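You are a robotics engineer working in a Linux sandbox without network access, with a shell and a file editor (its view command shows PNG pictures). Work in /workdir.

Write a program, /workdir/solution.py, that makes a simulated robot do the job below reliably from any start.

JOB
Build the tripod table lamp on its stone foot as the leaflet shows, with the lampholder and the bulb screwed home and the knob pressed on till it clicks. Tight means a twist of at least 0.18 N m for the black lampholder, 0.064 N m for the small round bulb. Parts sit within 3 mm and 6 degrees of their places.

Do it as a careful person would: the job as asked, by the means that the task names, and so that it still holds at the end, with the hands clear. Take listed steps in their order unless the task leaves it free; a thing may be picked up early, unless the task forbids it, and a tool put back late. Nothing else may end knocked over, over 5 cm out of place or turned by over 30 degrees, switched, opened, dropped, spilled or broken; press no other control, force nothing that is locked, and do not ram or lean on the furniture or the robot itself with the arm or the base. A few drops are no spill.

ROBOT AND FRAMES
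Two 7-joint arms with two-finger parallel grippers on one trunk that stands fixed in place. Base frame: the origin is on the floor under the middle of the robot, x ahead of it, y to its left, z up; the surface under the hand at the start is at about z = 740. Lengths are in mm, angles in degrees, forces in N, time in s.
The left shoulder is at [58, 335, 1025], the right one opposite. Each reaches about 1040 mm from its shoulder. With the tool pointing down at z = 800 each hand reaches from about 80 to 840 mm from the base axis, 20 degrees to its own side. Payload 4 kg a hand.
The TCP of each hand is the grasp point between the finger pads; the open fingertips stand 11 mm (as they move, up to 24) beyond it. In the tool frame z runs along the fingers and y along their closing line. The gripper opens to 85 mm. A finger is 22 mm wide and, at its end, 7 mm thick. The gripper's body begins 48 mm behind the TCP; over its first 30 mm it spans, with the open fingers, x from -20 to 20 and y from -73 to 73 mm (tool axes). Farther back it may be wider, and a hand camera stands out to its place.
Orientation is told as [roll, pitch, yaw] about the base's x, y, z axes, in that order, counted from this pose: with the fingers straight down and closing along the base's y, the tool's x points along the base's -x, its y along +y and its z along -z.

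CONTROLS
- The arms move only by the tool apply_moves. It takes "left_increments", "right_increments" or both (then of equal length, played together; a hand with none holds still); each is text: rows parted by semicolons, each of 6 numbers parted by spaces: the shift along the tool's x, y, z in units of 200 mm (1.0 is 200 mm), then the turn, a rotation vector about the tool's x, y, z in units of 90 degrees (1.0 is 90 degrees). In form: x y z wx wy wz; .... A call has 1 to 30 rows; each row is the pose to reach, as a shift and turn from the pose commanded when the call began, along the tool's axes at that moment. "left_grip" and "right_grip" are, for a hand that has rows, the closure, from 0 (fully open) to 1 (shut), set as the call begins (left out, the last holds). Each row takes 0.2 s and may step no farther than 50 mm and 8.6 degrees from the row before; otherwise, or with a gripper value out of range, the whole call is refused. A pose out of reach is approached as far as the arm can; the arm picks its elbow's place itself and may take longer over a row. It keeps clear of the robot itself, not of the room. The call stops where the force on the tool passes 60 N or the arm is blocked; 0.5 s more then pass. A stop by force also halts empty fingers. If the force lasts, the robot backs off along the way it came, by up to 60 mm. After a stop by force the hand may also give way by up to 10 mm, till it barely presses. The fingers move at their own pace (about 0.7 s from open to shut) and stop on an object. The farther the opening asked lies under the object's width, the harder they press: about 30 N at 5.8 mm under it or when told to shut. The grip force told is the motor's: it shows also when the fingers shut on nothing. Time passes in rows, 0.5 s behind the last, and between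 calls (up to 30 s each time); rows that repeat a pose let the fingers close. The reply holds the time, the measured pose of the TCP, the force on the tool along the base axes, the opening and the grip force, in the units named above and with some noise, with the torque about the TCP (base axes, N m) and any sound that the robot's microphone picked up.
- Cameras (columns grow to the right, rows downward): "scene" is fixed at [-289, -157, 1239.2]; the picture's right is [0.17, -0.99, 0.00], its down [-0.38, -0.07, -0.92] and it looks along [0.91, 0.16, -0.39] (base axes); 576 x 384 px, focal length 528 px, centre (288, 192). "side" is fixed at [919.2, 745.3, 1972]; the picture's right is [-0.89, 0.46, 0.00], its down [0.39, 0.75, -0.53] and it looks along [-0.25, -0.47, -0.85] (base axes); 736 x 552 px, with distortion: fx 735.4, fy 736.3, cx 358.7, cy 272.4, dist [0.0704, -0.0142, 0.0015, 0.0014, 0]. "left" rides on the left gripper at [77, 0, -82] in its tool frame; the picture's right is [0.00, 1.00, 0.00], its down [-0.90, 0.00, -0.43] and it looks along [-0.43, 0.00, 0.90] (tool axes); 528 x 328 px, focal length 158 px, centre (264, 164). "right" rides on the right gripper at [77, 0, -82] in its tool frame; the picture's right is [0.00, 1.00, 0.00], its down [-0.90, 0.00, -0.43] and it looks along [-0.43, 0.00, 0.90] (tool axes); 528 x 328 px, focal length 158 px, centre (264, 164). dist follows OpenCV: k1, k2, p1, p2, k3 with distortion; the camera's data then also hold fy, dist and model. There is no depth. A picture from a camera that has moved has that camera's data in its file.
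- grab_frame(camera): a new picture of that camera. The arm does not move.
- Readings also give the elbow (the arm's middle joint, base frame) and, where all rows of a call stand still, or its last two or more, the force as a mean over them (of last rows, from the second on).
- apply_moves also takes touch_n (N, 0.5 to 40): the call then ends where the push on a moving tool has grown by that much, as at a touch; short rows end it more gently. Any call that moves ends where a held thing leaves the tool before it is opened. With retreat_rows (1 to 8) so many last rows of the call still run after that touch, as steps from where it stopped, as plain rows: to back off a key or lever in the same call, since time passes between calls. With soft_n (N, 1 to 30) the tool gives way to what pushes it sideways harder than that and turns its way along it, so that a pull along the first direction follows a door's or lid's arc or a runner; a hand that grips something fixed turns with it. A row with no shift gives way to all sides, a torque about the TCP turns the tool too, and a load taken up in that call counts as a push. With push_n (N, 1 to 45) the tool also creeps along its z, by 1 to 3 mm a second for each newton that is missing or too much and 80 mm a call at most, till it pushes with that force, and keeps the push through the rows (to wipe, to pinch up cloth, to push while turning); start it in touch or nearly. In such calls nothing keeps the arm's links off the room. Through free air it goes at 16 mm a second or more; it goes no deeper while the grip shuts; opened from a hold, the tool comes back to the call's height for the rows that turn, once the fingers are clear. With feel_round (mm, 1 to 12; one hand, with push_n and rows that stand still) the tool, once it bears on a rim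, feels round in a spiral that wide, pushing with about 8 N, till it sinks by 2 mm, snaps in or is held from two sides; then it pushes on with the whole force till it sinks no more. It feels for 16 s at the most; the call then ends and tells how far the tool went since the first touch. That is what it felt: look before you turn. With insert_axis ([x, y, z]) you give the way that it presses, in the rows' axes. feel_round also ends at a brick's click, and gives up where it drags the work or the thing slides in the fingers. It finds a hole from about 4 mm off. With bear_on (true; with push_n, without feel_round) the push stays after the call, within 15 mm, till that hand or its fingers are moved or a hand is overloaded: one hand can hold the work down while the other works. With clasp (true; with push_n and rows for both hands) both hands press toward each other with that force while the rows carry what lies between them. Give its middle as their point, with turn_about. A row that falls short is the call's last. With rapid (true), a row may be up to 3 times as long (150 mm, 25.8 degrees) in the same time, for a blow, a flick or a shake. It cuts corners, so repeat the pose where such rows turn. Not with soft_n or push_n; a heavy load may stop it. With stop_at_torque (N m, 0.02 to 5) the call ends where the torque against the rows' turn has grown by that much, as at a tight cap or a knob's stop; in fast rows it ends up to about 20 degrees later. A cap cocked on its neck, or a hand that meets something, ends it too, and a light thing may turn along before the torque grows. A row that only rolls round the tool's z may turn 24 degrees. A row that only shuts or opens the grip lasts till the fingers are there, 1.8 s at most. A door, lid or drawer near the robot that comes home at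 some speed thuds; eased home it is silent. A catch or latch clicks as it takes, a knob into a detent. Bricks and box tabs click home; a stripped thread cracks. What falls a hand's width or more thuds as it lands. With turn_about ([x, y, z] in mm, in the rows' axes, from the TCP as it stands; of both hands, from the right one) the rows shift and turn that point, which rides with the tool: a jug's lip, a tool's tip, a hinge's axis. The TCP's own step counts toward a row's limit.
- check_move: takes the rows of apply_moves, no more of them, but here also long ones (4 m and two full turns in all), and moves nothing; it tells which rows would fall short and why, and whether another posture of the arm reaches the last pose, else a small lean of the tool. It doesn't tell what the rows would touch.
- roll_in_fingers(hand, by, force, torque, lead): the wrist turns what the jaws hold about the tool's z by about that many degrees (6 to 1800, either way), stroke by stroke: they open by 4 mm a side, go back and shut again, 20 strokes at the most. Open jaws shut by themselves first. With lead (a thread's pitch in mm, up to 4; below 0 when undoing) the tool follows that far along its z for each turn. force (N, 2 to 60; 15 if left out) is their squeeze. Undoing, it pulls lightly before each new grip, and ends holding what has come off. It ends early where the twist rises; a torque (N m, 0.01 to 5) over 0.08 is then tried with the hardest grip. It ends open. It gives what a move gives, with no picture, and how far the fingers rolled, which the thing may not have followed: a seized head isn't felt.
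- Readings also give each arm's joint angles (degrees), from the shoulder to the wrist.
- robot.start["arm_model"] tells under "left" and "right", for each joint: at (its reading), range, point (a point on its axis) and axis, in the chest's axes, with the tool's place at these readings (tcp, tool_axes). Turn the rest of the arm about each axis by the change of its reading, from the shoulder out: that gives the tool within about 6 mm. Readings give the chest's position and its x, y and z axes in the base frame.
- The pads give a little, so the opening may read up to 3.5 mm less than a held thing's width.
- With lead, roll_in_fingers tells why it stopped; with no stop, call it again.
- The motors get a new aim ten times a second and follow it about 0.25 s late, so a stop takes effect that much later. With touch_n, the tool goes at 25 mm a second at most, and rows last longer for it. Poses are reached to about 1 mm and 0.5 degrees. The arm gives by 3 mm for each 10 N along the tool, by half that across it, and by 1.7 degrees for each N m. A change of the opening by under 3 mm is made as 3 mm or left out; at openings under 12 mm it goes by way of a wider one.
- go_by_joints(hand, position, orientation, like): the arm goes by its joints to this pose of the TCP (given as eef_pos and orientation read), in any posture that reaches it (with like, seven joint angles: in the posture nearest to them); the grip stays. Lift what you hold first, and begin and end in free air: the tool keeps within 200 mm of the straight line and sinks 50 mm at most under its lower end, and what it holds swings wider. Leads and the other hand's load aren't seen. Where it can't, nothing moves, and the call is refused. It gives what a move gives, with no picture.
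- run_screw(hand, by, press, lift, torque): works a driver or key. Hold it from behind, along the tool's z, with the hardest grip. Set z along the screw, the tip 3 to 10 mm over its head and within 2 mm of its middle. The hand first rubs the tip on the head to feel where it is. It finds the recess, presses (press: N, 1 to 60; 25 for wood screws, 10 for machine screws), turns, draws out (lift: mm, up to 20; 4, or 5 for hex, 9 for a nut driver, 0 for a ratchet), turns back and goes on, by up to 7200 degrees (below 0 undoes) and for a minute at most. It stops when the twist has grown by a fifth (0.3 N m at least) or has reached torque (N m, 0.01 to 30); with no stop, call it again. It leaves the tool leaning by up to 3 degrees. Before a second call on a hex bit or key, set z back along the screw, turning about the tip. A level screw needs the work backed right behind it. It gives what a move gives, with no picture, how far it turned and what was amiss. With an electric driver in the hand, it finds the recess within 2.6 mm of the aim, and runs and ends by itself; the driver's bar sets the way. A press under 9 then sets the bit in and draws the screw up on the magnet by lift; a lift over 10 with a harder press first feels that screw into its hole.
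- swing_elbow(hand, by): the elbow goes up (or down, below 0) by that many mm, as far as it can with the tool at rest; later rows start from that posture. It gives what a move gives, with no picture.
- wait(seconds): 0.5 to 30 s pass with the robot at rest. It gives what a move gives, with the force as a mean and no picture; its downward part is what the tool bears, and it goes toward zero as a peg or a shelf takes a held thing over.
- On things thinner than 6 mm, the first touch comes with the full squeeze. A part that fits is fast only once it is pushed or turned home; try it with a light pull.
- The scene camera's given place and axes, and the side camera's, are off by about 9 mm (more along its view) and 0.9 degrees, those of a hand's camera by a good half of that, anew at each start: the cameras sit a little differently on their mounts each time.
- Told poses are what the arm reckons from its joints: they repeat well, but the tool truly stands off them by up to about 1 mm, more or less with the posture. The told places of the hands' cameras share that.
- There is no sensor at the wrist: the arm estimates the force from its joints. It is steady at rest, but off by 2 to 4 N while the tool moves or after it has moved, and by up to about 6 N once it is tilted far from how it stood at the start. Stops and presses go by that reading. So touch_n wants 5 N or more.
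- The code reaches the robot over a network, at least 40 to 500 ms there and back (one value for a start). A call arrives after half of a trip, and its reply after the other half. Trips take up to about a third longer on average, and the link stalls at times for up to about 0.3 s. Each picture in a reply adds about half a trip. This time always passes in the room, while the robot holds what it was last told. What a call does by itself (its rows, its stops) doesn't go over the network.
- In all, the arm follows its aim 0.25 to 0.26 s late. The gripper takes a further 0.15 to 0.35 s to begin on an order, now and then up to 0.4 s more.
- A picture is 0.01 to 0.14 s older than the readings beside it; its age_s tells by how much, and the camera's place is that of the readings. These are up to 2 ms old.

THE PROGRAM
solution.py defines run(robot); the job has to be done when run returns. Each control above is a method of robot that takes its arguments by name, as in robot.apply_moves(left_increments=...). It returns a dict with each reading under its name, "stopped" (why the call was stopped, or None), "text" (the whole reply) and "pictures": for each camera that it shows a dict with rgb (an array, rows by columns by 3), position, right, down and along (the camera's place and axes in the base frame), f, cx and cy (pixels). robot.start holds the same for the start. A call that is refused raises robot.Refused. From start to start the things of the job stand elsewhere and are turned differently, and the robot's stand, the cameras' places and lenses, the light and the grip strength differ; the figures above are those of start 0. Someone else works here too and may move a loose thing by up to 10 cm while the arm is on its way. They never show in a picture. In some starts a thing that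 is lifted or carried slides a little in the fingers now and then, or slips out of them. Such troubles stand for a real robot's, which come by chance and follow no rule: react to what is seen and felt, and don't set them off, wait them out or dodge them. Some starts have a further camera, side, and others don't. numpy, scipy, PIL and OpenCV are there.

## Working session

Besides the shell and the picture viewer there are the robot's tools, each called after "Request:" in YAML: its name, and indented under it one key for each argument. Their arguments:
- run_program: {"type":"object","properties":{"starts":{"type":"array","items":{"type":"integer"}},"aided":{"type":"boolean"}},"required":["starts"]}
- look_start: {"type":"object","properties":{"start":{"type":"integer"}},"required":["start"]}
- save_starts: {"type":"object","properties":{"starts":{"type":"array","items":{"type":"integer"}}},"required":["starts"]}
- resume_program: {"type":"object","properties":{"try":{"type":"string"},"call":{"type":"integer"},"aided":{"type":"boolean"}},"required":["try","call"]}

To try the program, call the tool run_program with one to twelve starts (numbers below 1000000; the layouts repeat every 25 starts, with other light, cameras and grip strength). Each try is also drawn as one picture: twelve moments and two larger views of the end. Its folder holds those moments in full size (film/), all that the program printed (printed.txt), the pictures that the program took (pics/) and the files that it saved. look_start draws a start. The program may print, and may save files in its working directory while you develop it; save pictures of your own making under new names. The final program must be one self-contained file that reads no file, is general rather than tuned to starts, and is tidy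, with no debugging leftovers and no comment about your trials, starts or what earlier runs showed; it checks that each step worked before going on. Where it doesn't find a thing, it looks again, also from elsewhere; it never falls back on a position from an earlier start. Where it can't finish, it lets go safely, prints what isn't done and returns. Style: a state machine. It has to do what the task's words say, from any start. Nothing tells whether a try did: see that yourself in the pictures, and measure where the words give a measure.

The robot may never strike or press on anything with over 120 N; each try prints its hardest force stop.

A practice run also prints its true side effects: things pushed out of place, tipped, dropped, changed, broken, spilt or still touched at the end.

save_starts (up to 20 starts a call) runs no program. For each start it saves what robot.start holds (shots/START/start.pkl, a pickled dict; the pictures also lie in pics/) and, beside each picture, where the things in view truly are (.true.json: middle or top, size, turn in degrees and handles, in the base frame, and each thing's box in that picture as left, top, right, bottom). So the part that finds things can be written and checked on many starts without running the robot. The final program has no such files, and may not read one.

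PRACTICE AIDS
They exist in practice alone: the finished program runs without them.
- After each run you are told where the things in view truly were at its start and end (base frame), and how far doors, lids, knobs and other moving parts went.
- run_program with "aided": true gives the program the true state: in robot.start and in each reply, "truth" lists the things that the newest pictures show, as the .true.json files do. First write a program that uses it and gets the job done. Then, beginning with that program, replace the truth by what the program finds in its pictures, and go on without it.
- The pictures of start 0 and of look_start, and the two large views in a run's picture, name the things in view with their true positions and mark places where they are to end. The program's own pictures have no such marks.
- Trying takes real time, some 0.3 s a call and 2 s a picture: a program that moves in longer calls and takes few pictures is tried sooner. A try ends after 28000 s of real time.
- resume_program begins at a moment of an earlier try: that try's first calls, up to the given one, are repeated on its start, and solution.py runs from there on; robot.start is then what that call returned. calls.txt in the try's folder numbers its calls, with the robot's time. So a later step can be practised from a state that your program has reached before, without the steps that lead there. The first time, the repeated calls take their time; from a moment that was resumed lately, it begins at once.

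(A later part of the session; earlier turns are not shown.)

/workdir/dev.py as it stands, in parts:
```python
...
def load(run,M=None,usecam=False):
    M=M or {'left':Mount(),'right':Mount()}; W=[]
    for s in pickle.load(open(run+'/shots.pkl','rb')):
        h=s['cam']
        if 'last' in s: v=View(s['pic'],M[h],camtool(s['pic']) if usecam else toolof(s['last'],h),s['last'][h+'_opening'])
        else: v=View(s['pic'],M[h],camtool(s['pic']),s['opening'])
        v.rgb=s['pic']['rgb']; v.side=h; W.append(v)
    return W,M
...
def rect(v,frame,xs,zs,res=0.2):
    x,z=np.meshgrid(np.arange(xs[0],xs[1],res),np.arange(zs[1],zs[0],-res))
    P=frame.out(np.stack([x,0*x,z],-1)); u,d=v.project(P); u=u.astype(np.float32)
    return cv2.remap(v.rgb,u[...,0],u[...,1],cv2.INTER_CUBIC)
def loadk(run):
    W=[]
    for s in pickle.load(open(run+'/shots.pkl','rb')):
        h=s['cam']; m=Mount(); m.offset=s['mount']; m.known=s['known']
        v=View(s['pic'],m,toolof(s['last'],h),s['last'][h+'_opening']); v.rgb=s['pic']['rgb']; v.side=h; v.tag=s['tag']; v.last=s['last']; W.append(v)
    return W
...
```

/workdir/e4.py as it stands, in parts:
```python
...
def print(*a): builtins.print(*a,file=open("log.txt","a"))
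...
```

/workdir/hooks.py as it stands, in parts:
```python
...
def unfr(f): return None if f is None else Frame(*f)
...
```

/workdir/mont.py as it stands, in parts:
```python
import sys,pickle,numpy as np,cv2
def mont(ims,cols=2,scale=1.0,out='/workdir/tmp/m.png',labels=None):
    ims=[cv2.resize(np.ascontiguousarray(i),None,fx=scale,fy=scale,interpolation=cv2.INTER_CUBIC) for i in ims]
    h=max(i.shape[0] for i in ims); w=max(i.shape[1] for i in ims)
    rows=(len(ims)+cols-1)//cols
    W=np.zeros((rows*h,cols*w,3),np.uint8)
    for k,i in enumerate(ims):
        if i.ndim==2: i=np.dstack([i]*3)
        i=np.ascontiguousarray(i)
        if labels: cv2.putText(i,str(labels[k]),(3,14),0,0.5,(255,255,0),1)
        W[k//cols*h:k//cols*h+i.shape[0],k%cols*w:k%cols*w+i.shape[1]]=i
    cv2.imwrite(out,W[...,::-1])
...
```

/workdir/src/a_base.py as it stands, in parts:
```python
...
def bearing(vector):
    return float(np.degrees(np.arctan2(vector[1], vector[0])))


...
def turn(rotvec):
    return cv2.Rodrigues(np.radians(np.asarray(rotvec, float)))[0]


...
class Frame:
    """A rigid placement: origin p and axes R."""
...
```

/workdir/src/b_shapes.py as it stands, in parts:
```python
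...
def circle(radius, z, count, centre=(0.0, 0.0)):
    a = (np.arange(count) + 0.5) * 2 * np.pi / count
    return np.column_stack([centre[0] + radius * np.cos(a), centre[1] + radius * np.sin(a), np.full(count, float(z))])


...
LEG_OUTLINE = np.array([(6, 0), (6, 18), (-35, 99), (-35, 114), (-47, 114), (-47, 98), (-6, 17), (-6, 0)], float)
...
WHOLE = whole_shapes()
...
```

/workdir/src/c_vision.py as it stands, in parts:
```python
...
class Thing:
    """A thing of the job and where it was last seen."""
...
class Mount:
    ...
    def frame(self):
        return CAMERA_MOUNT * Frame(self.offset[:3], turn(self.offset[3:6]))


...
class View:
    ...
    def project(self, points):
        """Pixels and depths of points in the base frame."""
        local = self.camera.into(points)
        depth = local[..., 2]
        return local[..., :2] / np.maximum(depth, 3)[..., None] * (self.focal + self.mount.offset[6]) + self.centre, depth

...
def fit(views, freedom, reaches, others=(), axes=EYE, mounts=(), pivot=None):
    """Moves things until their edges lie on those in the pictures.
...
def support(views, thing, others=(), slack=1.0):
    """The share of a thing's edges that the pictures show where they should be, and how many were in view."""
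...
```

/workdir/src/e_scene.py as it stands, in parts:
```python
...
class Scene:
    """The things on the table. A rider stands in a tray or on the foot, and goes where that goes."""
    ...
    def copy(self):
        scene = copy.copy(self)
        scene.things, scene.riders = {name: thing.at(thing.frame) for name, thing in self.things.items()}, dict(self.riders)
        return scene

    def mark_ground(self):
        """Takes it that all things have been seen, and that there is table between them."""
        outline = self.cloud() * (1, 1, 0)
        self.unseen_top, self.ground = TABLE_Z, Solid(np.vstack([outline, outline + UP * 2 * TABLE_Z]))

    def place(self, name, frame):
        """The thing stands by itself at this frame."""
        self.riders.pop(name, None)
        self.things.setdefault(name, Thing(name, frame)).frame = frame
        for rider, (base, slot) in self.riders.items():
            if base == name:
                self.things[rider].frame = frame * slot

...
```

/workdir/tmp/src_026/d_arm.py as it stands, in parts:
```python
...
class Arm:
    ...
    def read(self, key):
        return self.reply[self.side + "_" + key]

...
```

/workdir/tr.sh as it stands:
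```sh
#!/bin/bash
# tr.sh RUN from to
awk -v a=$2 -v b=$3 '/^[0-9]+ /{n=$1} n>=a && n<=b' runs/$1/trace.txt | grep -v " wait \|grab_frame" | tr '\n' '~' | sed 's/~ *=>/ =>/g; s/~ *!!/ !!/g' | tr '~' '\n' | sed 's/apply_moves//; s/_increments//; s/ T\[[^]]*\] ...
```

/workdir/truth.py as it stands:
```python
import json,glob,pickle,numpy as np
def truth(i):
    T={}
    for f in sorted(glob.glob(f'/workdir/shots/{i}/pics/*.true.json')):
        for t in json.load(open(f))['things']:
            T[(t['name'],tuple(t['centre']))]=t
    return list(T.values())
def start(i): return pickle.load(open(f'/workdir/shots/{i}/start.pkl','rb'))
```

```bash
cd /workdir; ./tr.sh 029_start135 460 490 330; echo; ./tr.sh 029_start138 141 162 250; tail -5 runs/029_start138/calls.txt; cat runs/029_start138/printed.txt
```

```text
462 {'touch_n': 15, 'left': '2 rows -> [27.4 -0.29 65.43 0.08 -0. 0.2]'} => t956.3 p[356.4, 540.7, 895.0] o[0.2, -22.0, 100.7] F[0.1, -1.9, -0.2] op19.9 J[-33 20 -20 121 41 47 63]
463 {'touch_n': 10, 'left': '4 rows -> [10.5 0. 25.83 0. 0. 0.]'} => t958.0 p[356.3, 541.1, 866.8] o[0.2, -22.0, 100.7] F[-0.4, -0.9, 0.6] op19.9 J[-31 24 -18 124 46 43 57]
466 {'left': '1 rows -> [1.56 0.48 4.45 0.02 0. 0.06]'} => t960.1 p[356.2, 541.1, 862.6] o[0.2, -22.0, 100.6] F[0.6, -1.3, -0.5] op19.9 J[-31 24 -17 124 46 42 56]
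467 {'touch_n': 8, 'left': '5 rows -> [7.53 0. 18.53 0. 0. 0.]'} => t961.7 p[356.1, 540.8, 842.2] o[0.2, -22.0, 100.6] F[0.3, -1.9, 0.3] op19.9 J[-29 27 -16 125 50 39 52]
468 {'left': '1 rows -> [0. 0. 0. 0. 0. 0.]', 'left_grip': 1.0} => t962.8 p[356.1, 540.7, 842.5] o[0.2, -22.1, 100.7] F[0.2, -2.0, 0.5] op10.1 J[-29 27 -16 125 50 39 52]
470 {'left': '5 rows -> [-11.3 0. -27.79 0. 0. 0.]'} => t965.5 p[356.0, 541.1, 872.6] o[0.2, -22.0, 100.7] F[-0.7, -0.9, 0.6] op10.1 J[-31 23 -18 123 45 43 58]
471 {'left': '12 rows -> [-61.23 -0. -150.57 0. 0. 0.]'} => t968.5 p[356.2, 541.4, 1035.8] o[0.2, -22.0, 100.7] F[-0.2, -2.1, -0.8] op10.1 J[-37 7 -22 106 27 68 84]
472 {'left': '3 rows -> [90.35 -27.73 -36.74 0. 0. 0.]'} => t969.7 p[401.1, 449.6, 1035.0] o[0.2, -22.1, 100.6] F[0.3, -1.6, 0.0] op10.1 J[-24 12 -28 101 28 76 67]
473 {'left': '3 rows -> [4.6 -2.42 -1.87 0. 0. 0.]', 'left_grip': 0.788235294117647} => t970.9 p[404.5, 446.3, 1034.8] o[0.3, -22.0, 100.6] F[0.1, -1.7, 0.3] op17.8 J[-23 12 -28 101 28 76 67] !! heard: thud
475 {'left': '1 rows -> [0. 0. 0. 0. 0. 0.]', 'left_grip': 0.0} => t976.1 p[404.4, 446.5, 1035.0] o[0.2, -22.0, 100.6] F[0.0, -1.5, 0.4] op85.0 J[-23 12 -28 101 28 76 67]
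476 {'left': '8 rows -> [-30.67 13.65 12.47 0.57 46.53 -22.79]'} => t978.4 p[384.9, 476.3, 1035.0] o[-0.2, 25.1, 123.1] F[1.4, 0.3, 0.3] op85.0 J[-62 11 -20 103 -22 72 107]
477 {'left': '2 rows -> [-9.06 0. 19.42 -0. 0. 0.]'} => t979.4 p[384.7, 475.8, 1013.5] o[-0.1, 25.1, 123.1] F[0.7, 1.8, 0.7] op85.0 J[-62 12 -20 106 -22 68 109]
480 {'left': '13 rows -> [23.86 33.65 11.12 31.7 0. -67.97]'} => t983.8 p[371.1, 435.6, 1013.9] o[-0.2, 24.9, -161.8] F[0.1, -1.7, -1.3] op85.0 J[-58 -13 -30 128 -16 40 19]
483 {'left': '13 rows -> [23.44 34.12 10.93 31.7 0. -67.97]'} => t988.4 p[406.3, 410.9, 1014.2] o[-0.2, 25.3, -87.1] F[-0.4, -1.2, -0.9] op85.0 J[-117 -37 -89 105 -14 66 -63]
486 {'left': '19 rows -> [154.11 -16.66 71.86 -57.23 0. 122.73]'} => t994.0 p[468.6, 568.9, 1014.3] o[-0.3, 24.9, 162.4] F[0.8, 0.1, -0.8] op85.0 J[-175 -42 -89 98 -66 92 110] !! left hand out of reach, approached as far as the arm can: row 16 (row 16: joint 1 at its end (1 is at the shoulder); short by 24.0 mm and 8.0 degrees)
487 {'left': '1 rows -> [0. 0. 0. 0. 0. 0.]', 'left_grip': 0.0} => t994.8 p[468.5, 569.0, 1014.3] o[-0.2, 24.9, 162.5] F[0.7, 0.3, -0.8] op85.0 J[-175 -42 -90 98 -66 92 110]
488 go_by_joints {'hand': 'left', 'position': [468.5, 569.0, 1014.3], 'orientation': [-0.2000000000000003, 24.900000000000002, 162.49999999999997], 'like': [-175.3, -42.4, -89.5, 98.4, -66.2, 92.2, 109.6]} => t995.7 p[468.4, 568.8, 1014.1] o[-0.3, 24.8, 162.5] F[-0.3, 0.2, -0.4] op85.0 J[-175 -44 -88 98 -67 94 110]
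489 {'left': '6 rows -> [52.92 0. -114.02 0. 0. 0.]'} => t997.6 p[468.4, 568.4, 1140.9] o[-0.3, 24.8, 162.5] F[0.1, 0.4, -1.5] op85.0 J[-175 -33 -89 80 -58 102 94]
490 go_by_joints {'hand': 'left', 'position': [337.0986721652119, 664.5991105411606, 1140.0], 'orientation': [0.0, 0.0, -130.0], 'like': [-50, 20, 0, 80, 0, 80, 0]} => t1003.9 p[337.0, 665.3, 1139.9] o[0.2, 0.3, -130.2] F[0.1, -0.3, 0.0] op85.0 J[-52 17 -2 70 0 94 0]

142 {'right': '1 rows -> [-1.75 0.6 4.81 0. 0. 0.]'} => t288.5 p[598.7, 43.4, 786.9] o[0.0, 24.9, -105.1] F[1.9, 1.4, 2.9] op57.0 J[5 60 -42 80 30 34 29]
143 {'touch_n': 8, 'right': '5 rows -> [-8.45 0. 18.13 0. 0. 0.]'} => t290.1 p[598.3, 43.7, 766.4] o[0.0, 24.9, -105.1] F[0.5, -1.4, 2.7] op57.0 J[6 62 -40 80 30 31 29]
144 {'right': '1 rows -> [0. 0. 0. 0. 0. 0.]', 'right_grip': 1.0} => t292.1 p[598.5, 43.6, 766.7] o[0.0, 24.9, -105.1] F[0.5, -1.6, 3.0] op39.5 J[5 62 -40 80 30 31 29]
146 {'right': '5 rows -> [12.68 -0. -27.19 0. 0. 0.]'} => t294.7 p[598.8, 43.1, 797.1] o[0.0, 24.9, -105.1] F[0.2, -2.4, 0.5] op39.5 J[5 59 -42 80 29 35 29]
147 {'right': '12 rows -> [71.69 -0. -153.74 0. 0. 0.]'} => t297.9 p[598.6, 42.9, 966.6] o[0.0, 24.9, -105.1] F[1.5, 0.1, -0.8] op39.5 J[3 48 -50 69 23 56 30]
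148 {'right': '2 rows -> [-38.46 47.71 -17.93 0. 0. 0.]'} => t298.9 p[634.0, -11.0, 966.3] o[-0.1, 24.9, -105.1] F[1.5, 0.7, 0.9] op39.5 J[-3 50 -51 66 22 59 37]
149 {'right': '3 rows -> [-14.4 11.81 -6.71 0. 0. 0.]', 'right_grip': 0.42352941176470593} => t300.1 p[640.7, -28.2, 965.8] o[-0.1, 24.9, -105.1] F[2.1, 0.6, 2.6] op49.3 J[-5 50 -51 66 22 60 39] !! heard: thud
151 {'right': '1 rows -> [0. 0. 0. 0. 0. 0.]', 'right_grip': 0.0} => t305.1 p[641.0, -28.5, 966.3] o[-0.1, 24.9, -105.1] F[1.9, 0.5, 2.5] op85.0 J[-5 50 -51 66 22 60 39]
152 {'right': '3 rows -> [19.81 -0. -42.48 0. 0. 0.]'} => t306.3 p[641.0, -28.3, 1013.4] o[-0.1, 24.9, -105.1] F[-1.0, -1.6, 1.9] op85.0 J[-4 48 -53 60 21 67 39]
153 {'right': '19 rows -> [17.01 -29.82 7.93 -51.6 -0. 110.65]'} => t310.8 p[617.1, -3.1, 1013.6] o[-0.3, 24.9, 133.0] F[2.1, -0.2, 0.3] op85.0 J[40 49 -4 43 28 88 -91]
156 {'right': '12 rows -> [23.45 34.07 10.61 31.7 0. -67.97]'} => t315.2 p[609.5, -45.0, 1013.3] o[-0.1, 24.9, -152.1] F[1.5, 1.0, 2.6] op85.0 J[7 31 -33 81 25 48 -18]
159 {'right': '12 rows -> [23.57 34.42 10.99 31.7 0. -67.97]'} => t319.5 p[648.4, -63.5, 1014.1] o[0.2, 25.1, -76.8] F[2.9, 1.0, 0.3] op85.0 J[-3 58 -58 40 23 88 71]
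162 {'right': '1 rows -> [0. 0. 0. 0. 0. 0.]', 'right_grip': 0.5058823529411764} => t323.1 p[648.6, -63.2, 1013.5] o[0.1, 25.0, -76.9] F[2.6, 0.6, 0.5] op41.6 J[-3 58 -58 40 23 88 71]
495 923.5 s wait
496 923.6 s grab_frame
497 926.7 s apply_moves
498 927.8 s wait
499 927.8 s grab_frame
```

View /workdir/runs/029_start138/film.png

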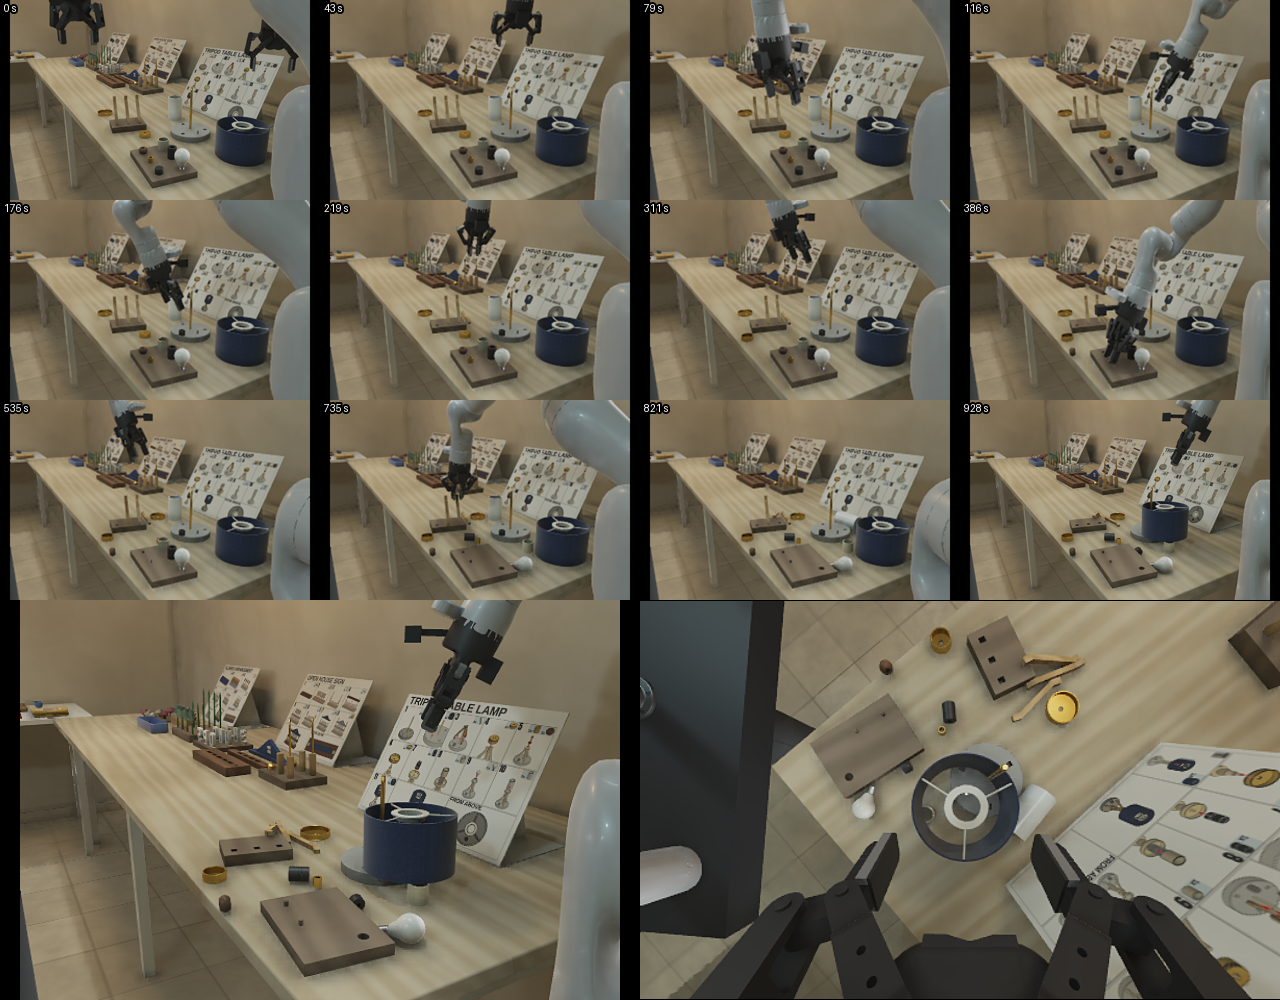

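```bash
cd /workdir; tail -32 runs/029_start135/trace.txt | grep -n "" | cut -c1-260 | grep -v "wait\|grab" | tail -24; python3 - <<'E'
import pickle
s=pickle.load(open('/workdir/shots/0/start.pkl','rb')) if __import__('os').path.exists('/workdir/shots/0/start.pkl') else None
print(s['arm_model']['left']['range'], s['arm_model']['right']['range'])
E
grep -l swing_elbow runs/*/trace.txt | head
```

```text
7:546 apply_moves {'left_increments': '13 rows -> [ 24.42  34.69  10.84  31.7    0.   -67.97]'}
8:      => t1098.3 p[457.7, 447.0, 1013.9] o[0.2, 25.1, -84.4] F[0.1, -1.3, 0.4] T[0.12, 0.25, -0.05] op85.0 J[-141  -75  -54   96  -56  100  -23]
11:549 apply_moves {'left_increments': '25 rows -> [158.86 -31.22  74.08 -57.35  -0.   122.99]'}
12:      => t1103.9 p[531.6, 605.6, 1014.2] o[0.0, 25.0, 179.4] F[0.0, 0.2, -0.8] T[0.02, 0.11, 0.06] op85.0 J[-176  -51  -86   91  -76   92   88]
13:      !! left hand out of reach, approached as far as the arm can: row 18 (row 18: joint 1 at its end (1 is at the shoulder); short by 8.0 mm and 4.0 degrees)
14:550 apply_moves {'left_increments': '1 rows -> [0. 0. 0. 0. 0. 0.]', 'left_grip': 0.0}
15:      => t1104.7 p[531.5, 605.5, 1014.2] o[0.0, 25.0, 179.5] F[-0.1, -0.1, -0.8] T[0.04, 0.11, 0.07] op85.0 J[-176  -51  -86   91  -76   92   88]
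16:551 go_by_joints {'hand': 'left', 'position': [531.5, 605.5, 1014.2], 'orientation': [0.0, 24.999999999999996, 179.5], 'like': [-175.5, -50.9, -86.0, 90.8, -75.8, 92.0, 88.1]}
17:      => t1105.5 p[532.4, 605.1, 1014.2] o[0.0, 25.0, 179.5] F[-0.1, -0.1, -0.7] T[0.01, 0.06, 0.07] op85.0 J[-175  -51  -86   91  -76   92   88]
18:552 apply_moves {'left_increments': '6 rows -> [  53.17    0.   -114.01    0.      0.      0.  ]'}
19:      => t1106.8 p[533.2, 603.9, 1075.2] o[-0.6, 25.3, 178.8] F[0.7, -0.9, -1.4] T[0.03, 0.11, 0.16] op85.0 J[-175  -44  -88   83  -69   92   81]
20:      !! left hand out of reach, approached as far as the arm can: row 4 (row 4: joint 1 at its end (1 is at the shoulder); short by 16.0 mm and 0.0 degrees)
21:553 apply_moves {'left_increments': '9 rows -> [-176.65  -57.4   -82.37   11.01  -23.35  -49.68]'}
22:      => t1107.6 p[524.9, 610.2, 1075.2] o[-0.8, 24.0, -179.1] F[0.4, -0.5, -0.2] T[0.0, 0.11, 0.16] op85.0 J[-175  -44  -87   83  -68   92   80]
23:      !! left hand out of reach, approached as far as the arm can: row 1 (row 1: joint 1 at its end (1 is at the shoulder); short by 19.0 mm and 4.0 degrees)
24:554 apply_moves {'left_increments': '1 rows -> [0. 0. 0. 0. 0. 0.]', 'left_grip': 0.0}
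25:      => t1108.4 p[525.1, 610.2, 1075.1] o[-0.9, 24.0, -179.1] F[0.6, -0.5, -0.1] T[-0.03, 0.15, 0.16] op85.0 J[-175  -44  -87   83  -68   92   80]
26:555 go_by_joints {'hand': 'left', 'position': [525.1, 610.2, 1075.1], 'orientation': [-0.9000000000000077, 24.000000000000007, -179.1], 'like': [-175.3, -43.8, -87.2, 83.1, -67.7, 92.1, 79.6]}
27:      => t1109.3 p[524.9, 610.2, 1075.5] o[-0.8, 24.0, -179.1] F[0.3, -0.6, -1.1] T[0.04, 0.18, 0.14] op85.0 J[-175  -43  -88   83  -67   91   79]
28:556 apply_moves {'left_increments': '3 rows -> [ 26.4   -0.   -59.29   0.     0.     0.  ]'}
29:      => t1110.3 p[526.4, 609.5, 1090.9] o[-0.9, 23.9, -179.1] F[1.0, -1.3, -1.1] T[0.08, 0.24, 0.2] op85.0 J[-176  -44  -85   81  -69   95   78]
30:      !! left hand out of reach, approached as far as the arm can: row 2 (row 2: joint 1 at its end (1 is at the shoulder); short by 24.0 mm and 0.0 degrees)
31:557 go_by_joints {'hand': 'left', 'position': [337.0986721652119, 664.5991105411606, 1140.0], 'orientation': [0.0, 0.0, -130.0], 'like': [-50, 20, 0, 80, 0, 80, 0]}
32:      => t1116.5 p[337.1, 665.0, 1140.3] o[0.2, 0.2, -130.1] F[-0.1, -1.1, 1.2] T[0.11, -0.03, 0.19] op85.0 J[-51  17   0  69   0  94   1]
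[[-175.0, 175.0], [-126.0, 126.0], [-175.0, 175.0], [2.0, 145.0], [-175.0, 175.0], [-117.0, 117.0], [-175.0, 175.0]] [[-175.0, 175.0], [-126.0, 126.0], [-175.0, 175.0], [2.0, 145.0], [-175.0, 175.0], [-117.0, 117.0], [-175.0, 175.0]]
```

```bash
cd /workdir; cat > solution.py <<'E'
def run(robot):
    print(robot.start['left_joint angles'], robot.start['left_elbow'])
    for by in (100,300,300):
        try:
            r=robot.swing_elbow(hand='left',by=by)
            print(by,r['t'],r['left_joint angles'],r['left_elbow'],r['left_eef_pos'],r['stopped'],[l for l in r['text'].splitlines() if not l.startswith(('left_','right_','chest','t: '))])
        except robot.Refused as e: print('refused',e)
E
grep -n "^483 \|^480 " runs/029_start135/calls.txt
```

```text
480:480 983.8 s apply_moves
483:483 988.4 s apply_moves
```

Request:
resume_program:
  try: "029_start135"
  call: 486

```text
start 135: the program ran to its end; ended at 997 s after 3 calls; force stops 0; side effects: none; picture: runs/030_start135/film.png
truly, at the start (base frame, mm): stone lamp foot middle [494.0, 356.0, 825.0], turned 103.0 degrees; oak lamp leg middle [274.0, 523.0, 804.0], turned -79.0 degrees; oak lamp leg middle [315.0, 531.0, 804.0], turned -79.0 degrees; oak lamp leg middle [356.0, 539.0, 804.0], turned -79.0 degrees; brass leg collar middle [509.0, 530.0, 748.0], turned -93.0 degrees; walnut bead middle [256.0, 289.0, 766.0], turned -81.0 degrees; brass neck sleeve middle [266.0, 230.0, 766.0], turned -81.0 degrees; brass lamp cup middle [383.0, 682.0, 746.0], turned 118.0 degrees; cream cover sleeve middle [319.0, 300.0, 774.0], turned -81.0 degrees; opal diffuser tube middle [275.0, 385.0, 786.0], turned 7.0 degrees; navy lampshade middle [466.0, 176.0, 787.0], turned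 -179.0 degrees; black lampholder middle [329.0, 241.0, 775.0], turned -81.0 degrees; small round bulb middle [339.0, 181.0, 779.0], turned -81.0 degrees; black dimmer knob middle [276.0, 171.0, 766.0], turned -81.0 degrees; leg rack middle [316.0, 529.0, 751.0], turned -79.0 degrees; lamp fittings board middle [297.0, 235.0, 753.0], turned -81.0 degrees
truly, at the end (base frame, mm): stone lamp foot middle [494.0, 356.0, 825.0], turned 103.0 degrees; oak lamp leg middle [274.0, 523.0, 804.0], turned -79.0 degrees; oak lamp leg middle [315.0, 531.0, 804.0], turned -79.0 degrees; oak lamp leg middle [407.0, 556.0, 749.0], turned -77.0 degrees; brass leg collar middle [460.0, 516.0, 748.0], turned -74.0 degrees; walnut bead middle [400.0, 265.0, 752.0], turned -166.0 degrees; brass neck sleeve middle [371.0, 348.0, 748.0], turned -147.0 degrees; brass lamp cup middle [472.0, 445.0, 759.0], turned 115.0 degrees; cream cover sleeve middle [399.0, 292.0, 756.0], turned 177.0 degrees; opal diffuser tube middle [275.0, 385.0, 786.0], turned 7.0 degrees; navy lampshade middle [468.0, 175.0, 787.0], turned -179.0 degrees; black lampholder middle [440.0, 292.0, 753.0], turned -125.0 degrees; small round bulb middle [393.0, 359.0, 756.0], turned -63.0 degrees; black dimmer knob middle [365.0, 330.0, 748.0], turned -85.0 degrees; leg rack middle [316.0, 529.0, 751.0], turned -79.0 degrees; lamp leaflet middle [714.0, 460.0, 873.0], turned -96.0 degrees
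[-175.3, -42.5, -89.4, 98.5, -66.3, 92.3, 109.7] [346.9, 293.9, 1331.2]
100 994.9 [-175.3, -42.4, -89.5, 98.4, -66.2, 92.2, 109.6] [346.1, 294.9, 1331.1] [468.4, 569.3, 1014.3] None ['left hand out of reach, approached as far as the arm can: row 1']
300 995.8 [-175.3, -42.4, -89.5, 98.4, -66.2, 92.2, 109.6] [346.1, 294.9, 1331.1] [468.4, 569.3, 1014.3] None ['left hand out of reach, approached as far as the arm can: row 1']
300 996.7 [-175.3, -42.4, -89.5, 98.4, -66.2, 92.2, 109.6] [347.1, 295.0, 1330.9] [468.4, 569.3, 1014.3] None ['left hand out of reach, approached as far as the arm can: row 1']
```

Request:
resume_program:
  try: "029_start135"
  call: 480

```text
start 135: the program ran to its end; ended at 987 s after 3 calls; force stops 0; side effects: none; picture: runs/031_start135/film.png
truly, at the start (base frame, mm): stone lamp foot middle [494.0, 356.0, 825.0], turned 103.0 degrees; oak lamp leg middle [274.0, 523.0, 804.0], turned -79.0 degrees; oak lamp leg middle [315.0, 531.0, 804.0], turned -79.0 degrees; oak lamp leg middle [356.0, 539.0, 804.0], turned -79.0 degrees; brass leg collar middle [509.0, 530.0, 748.0], turned -93.0 degrees; walnut bead middle [256.0, 289.0, 766.0], turned -81.0 degrees; brass neck sleeve middle [266.0, 230.0, 766.0], turned -81.0 degrees; brass lamp cup middle [383.0, 682.0, 746.0], turned 118.0 degrees; cream cover sleeve middle [319.0, 300.0, 774.0], turned -81.0 degrees; opal diffuser tube middle [275.0, 385.0, 786.0], turned 7.0 degrees; navy lampshade middle [466.0, 176.0, 787.0], turned -179.0 degrees; black lampholder middle [329.0, 241.0, 775.0], turned -81.0 degrees; small round bulb middle [339.0, 181.0, 779.0], turned -81.0 degrees; black dimmer knob middle [276.0, 171.0, 766.0], turned -81.0 degrees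; leg rack middle [316.0, 529.0, 751.0], turned -79.0 degrees; lamp fittings board middle [297.0, 235.0, 753.0], turned -81.0 degrees
truly, at the end (base frame, mm): stone lamp foot middle [494.0, 356.0, 825.0], turned 103.0 degrees; oak lamp leg middle [274.0, 523.0, 804.0], turned -79.0 degrees; oak lamp leg middle [315.0, 531.0, 804.0], turned -79.0 degrees; oak lamp leg middle [407.0, 556.0, 749.0], turned -77.0 degrees; brass leg collar middle [460.0, 516.0, 748.0], turned -74.0 degrees; walnut bead middle [400.0, 265.0, 752.0], turned -166.0 degrees; brass neck sleeve middle [371.0, 348.0, 748.0], turned -147.0 degrees; brass lamp cup middle [472.0, 445.0, 759.0], turned 115.0 degrees; cream cover sleeve middle [399.0, 292.0, 756.0], turned 177.0 degrees; opal diffuser tube middle [275.0, 385.0, 786.0], turned 7.0 degrees; navy lampshade middle [468.0, 175.0, 787.0], turned -179.0 degrees; black lampholder middle [440.0, 292.0, 753.0], turned -125.0 degrees; small round bulb middle [393.0, 359.0, 756.0], turned -63.0 degrees; black dimmer knob middle [365.0, 330.0, 748.0], turned -85.0 degrees; leg rack middle [316.0, 529.0, 751.0], turned -79.0 degrees; lamp fittings board middle [297.0, 235.0, 753.0], turned -81.0 degrees
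[-58.2, -12.7, -30.4, 127.5, -15.6, 39.6, 18.8] [3.9, 251.9, 1435.2]
100 984.7 [-58.2, -12.6, -30.4, 127.4, -15.6, 39.7, 18.9] [5.0, 253.0, 1434.8] [371.1, 435.8, 1013.9] None ['left hand out of reach, approached as far as the arm can: row 1']
300 985.6 [-58.2, -12.6, -30.4, 127.4, -15.6, 39.7, 18.9] [5.0, 253.0, 1434.8] [371.1, 435.8, 1013.9] None ['left hand out of reach, approached as far as the arm can: row 1']
300 986.5 [-58.2, -12.6, -30.4, 127.4, -15.6, 39.7, 18.9] [5.0, 253.0, 1434.8] [371.1, 435.8, 1013.9] None ['left hand out of reach, approached as far as the arm can: row 1']
```

```bash
cd /workdir; cat mont.py; cat > q0.py <<'E'
exec(open('dev.py').read())
DROPS=[]
def load_drops(runs):
    out=[]
    for r in runs:
        W=loadk('runs/'+r)
        for d in pickle.load(open('runs/'+r+'/drops.pkl','rb')):
            sc=Scene()
            for k,f in d['things'].items(): sc.place(k,unfr(f))
            sc.riders={k:(b,unfr(f)) for k,(b,f) in d['riders'].items()}
            sc.mark_ground()
            d.update(run=r,scene=sc,F=W[slice(*d['far'])],N=W[slice(*d['near'])]); out.append(d)
    return out
def crop(v,p,half,sc):
    u=np.clip(v.project(np.array(p,float))[0],half,v.size-half).astype(int)
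    return cv2.resize(v.rgb[u[1]-half:u[1]+half,u[0]-half:u[0]+half],None,fx=sc,fy=sc,interpolation=cv2.INTER_CUBIC)
def sheet(ims,cols,fn='tmp/m.png'):
    h=max(i.shape[0] for i in ims); w=max(i.shape[1] for i in ims)
    o=np.zeros((h*((len(ims)+cols-1)//cols),w*cols,3),np.uint8)
    for k,i in enumerate(ims): o[k//cols*h:k//cols*h+i.shape[0],k%cols*w:k%cols*w+i.shape[1]]=i
    cv2.imwrite(fn,o[...,::-1])
def label(im,t):
    im=np.ascontiguousarray(im); cv2.putText(im,t,(2,11),0,0.4,(255,255,0),1); return im
E
cat > q1.py <<'E'
exec(open('q0.py').read())
D=load_drops(['029_start135','029_start141','029_start145','029_start138'])
ims=[]
for i,d in enumerate(D):
    if d['N']:
        print(i,d['run'],d['name'],d['true']['centre'],d['true']['tilt'],d['true']['yaw'])
        h=45 if d['name'] in('shade','tube') or 'leg' in d['name'] else 30
        ims.append(label(crop(d['N'][1],d['p'],h,90/h),'%d %s %s'%(i,d['name'],d['true']['tilt'])))
sheet(ims,7)
E
python3 q1.py | tr '\n' ';'
```

```text
import sys,pickle,numpy as np,cv2
def mont(ims,cols=2,scale=1.0,out='/workdir/tmp/m.png',labels=None):
    ims=[cv2.resize(np.ascontiguousarray(i),None,fx=scale,fy=scale,interpolation=cv2.INTER_CUBIC) for i in ims]
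    h=max(i.shape[0] for i in ims); w=max(i.shape[1] for i in ims)
    rows=(len(ims)+cols-1)//cols
    W=np.zeros((rows*h,cols*w,3),np.uint8)
    for k,i in enumerate(ims):
        if i.ndim==2: i=np.dstack([i]*3)
        i=np.ascontiguousarray(i)
        if labels: cv2.putText(i,str(labels[k]),(3,14),0,0.5,(255,255,0),1)
        W[k//cols*h:k//cols*h+i.shape[0],k%cols*w:k%cols*w+i.shape[1]]=i
    cv2.imwrite(out,W[...,::-1])
if __name__=='__main__':
    S=pickle.load(open(sys.argv[1]+'/shots.pkl','rb'))
    idx=eval(sys.argv[2]) if len(sys.argv)>2 else range(len(S))
    mont([S[i]['pic']['rgb'] for i in idx],int(sys.argv[3]) if len(sys.argv)>3 else 2,float(sys.argv[4]) if len(sys.argv)>4 else 1.5,labels=[f"{i} {S[i]['tag']}" for i in idx])
0 029_start135 knob [367.0, 330.0, 748.0] 0 -85.0;1 029_start135 collar [460.0, 516.0, 748.0] 0 -74.0;2 029_start135 bead [388.0, 279.0, 752.0] 90 -132.0;3 029_start135 sleeve [377.0, 351.0, 748.0] 0 -110.0;4 029_start135 cup [471.0, 443.0, 759.0] 26 115.0;5 029_start135 holder [440.0, 292.0, 753.0] 90 -127.0;6 029_start135 cover [399.0, 292.0, 756.0] 90 177.0;7 029_start135 bulb [393.0, 359.0, 756.0] 73 -63.0;9 029_start141 knob [547.0, -64.0, 764.0] 0 -120.0;10 029_start141 leg 1 [681.0, 264.0, 745.0] 90 -43.0;11 029_start141 collar [597.0, -45.0, 761.0] 90 -95.0;12 029_start141 bead [439.0, 164.0, 752.0] 90 91.0;13 029_start141 sleeve [400.0, 108.0, 766.0] 0 -122.0;14 029_start141 holder [554.0, -21.0, 757.0] 0 -86.0;15 029_start141 cover [629.0, -15.0, 778.0] 0 -119.0;16 029_start141 bulb [575.0, -59.0, 757.0] 79 154.0;17 029_start141 tube [678.0, 150.0, 768.0] 90 170.0;18 029_start141 leg 2 [695.0, 227.0, 751.0] 83 -145.0;19 029_start141 shade [524.0, -67.0, 806.0] 16 138.0;20 029_start145 knob [416.0, 3.0, 766.0] 0 -106.0;21 029_start145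 leg 1 [685.0, 53.0, 763.0] 127 -171.0;22 029_start145 collar [574.0, -27.0, 770.0] 0 -95.0;23 029_start145 bead [595.0, -157.0, 752.0] 90 -43.0;24 029_start145 sleeve [447.0, 10.0, 747.0] 90 -37.0;25 029_start145 cup [714.0, -39.0, 746.0] 0 -142.0;26 029_start145 holder [572.0, 9.0, 775.0] 90 -111.0;27 029_start145 cover [549.0, -65.0, 757.0] 90 -122.0;28 029_start145 bulb [479.0, 10.0, 755.0] 73 176.0;29 029_start145 leg 3 [688.0, 63.0, 749.0] 113 148.0;30 029_start145 tube [754.0, 67.0, 767.0] 90 96.0;31 029_start145 leg 2 [722.0, 104.0, 759.0] 105 145.0;32 029_start145 shade [574.0, -130.0, 805.0] 15 -131.0;33 029_start138 knob [597.0, -82.0, 770.0] 0 -143.0;34 029_start138 leg 1 [760.0, 95.0, 749.0] 67 -149.0;
```

View /workdir/tmp/m.png

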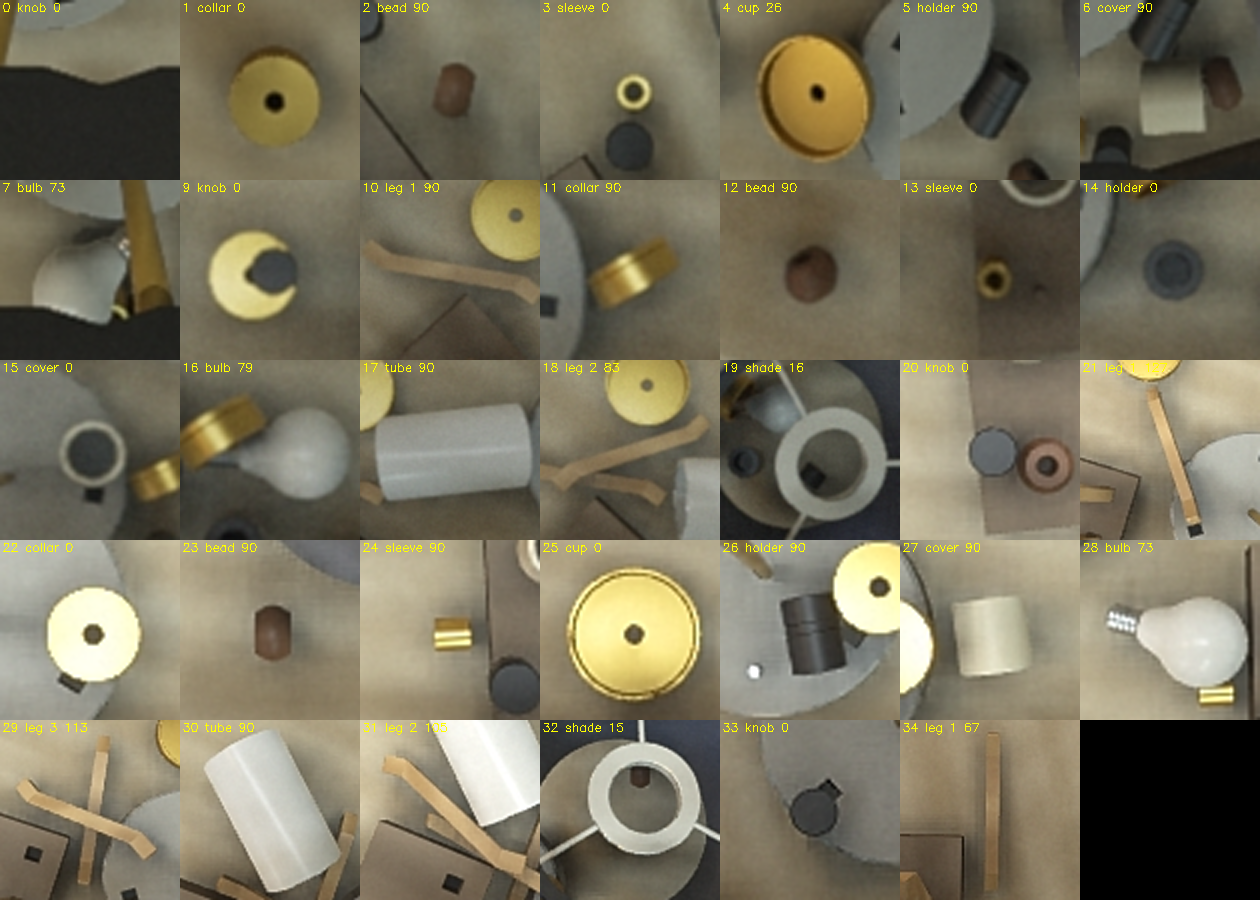

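```bash
cd /workdir; cat > q2.py <<'E'
exec(open('q0.py').read())
D=load_drops(['029_start135','029_start141','029_start145','029_start138'])
ims=[]
sh=copy.copy(WHOLE['leg'])
for i in (10,29,31,18):
    d=D[i]; best=[]
    mid=np.array([-20.5,0,57])
    for side in (90,-90):
      for yaw in range(0,360,15):
        R=turn((0,0,yaw))@turn((side,0,0))
        t=Thing('leg',Frame(d['p']-R@mid,R),sh)
        fit(d['N'],{t:(9,9,9,12,12,12)},(6,4,3,2,1.5),pivot=mid)
        best.append((support(d['N'],t,(),0.6)[0],side,yaw,t))
    best.sort(key=lambda e:-e[0])
    print(i,d['true'],[(round(b[0],2),b[1],b[2],round(b[3].frame.lean),round(bearing(b[3].frame.R[:,2]))) for b in best[:5]])
    t=best[0][3]; s=np.sign(t.frame.R[2,1])
    im=np.mean([rect(v,t.frame*Frame((0,5*s,0)),(-58,16),(-8,122),0.2) for v in d['N']],axis=0).astype(np.uint8)
    im=np.ascontiguousarray(im)
    for x,z in LEG_OUTLINE: cv2.circle(im,(int((x+58)/.2),int((122-z)/.2)),2,(255,0,255),-1)
    ims.append(im)
sheet(ims,4)
E
python3 q2.py
```

```text
10 {'name': 'oak lamp leg', 'centre': [681.0, 264.0, 745.0], 'size': [53.0, 10.0, 114.0], 'yaw': -43.0, 'tilt': 90, 'foot_top_z': [740.0, 750.0]} [(0.94, -90, 315, 87, 48), (0.93, -90, 135, 86, -132), (0.67, 90, 195, 129, 80), (0.58, 90, 0, 103, -79), (0.39, 90, 180, 62, 103)]
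29 {'name': 'oak lamp leg', 'centre': [688.0, 63.0, 749.0], 'size': [53.0, 10.0, 114.0], 'yaw': 148.0, 'tilt': 113, 'foot_top_z': [702.0, 795.0]} [(0.82, -90, 285, 104, 18), (0.63, -90, 105, 65, -163), (0.61, 90, 0, 49, -97), (0.56, 90, 165, 72, 72), (0.45, 90, 270, 66, 179)]
31 {'name': 'oak lamp leg', 'centre': [722.0, 104.0, 759.0], 'size': [53.0, 10.0, 114.0], 'yaw': 145.0, 'tilt': 105, 'foot_top_z': [740.0, 778.0]} [(0.77, 90, 150, 98, 54), (0.59, 90, 330, 72, -125), (0.57, -90, 75, 119, 177), (0.55, -90, 90, 65, 179), (0.47, -90, 270, 118, -4)]
18 {'name': 'oak lamp leg', 'centre': [695.0, 227.0, 751.0], 'size': [53.0, 10.0, 114.0], 'yaw': -145.0, 'tilt': 83, 'foot_top_z': [740.0, 763.0]} [(0.95, 90, 30, 82, -55), (0.66, 90, 60, 149, -71), (0.61, 90, 210, 77, 125), (0.51, -90, 315, 130, 63), (0.51, -90, 345, 124, 66)]
```

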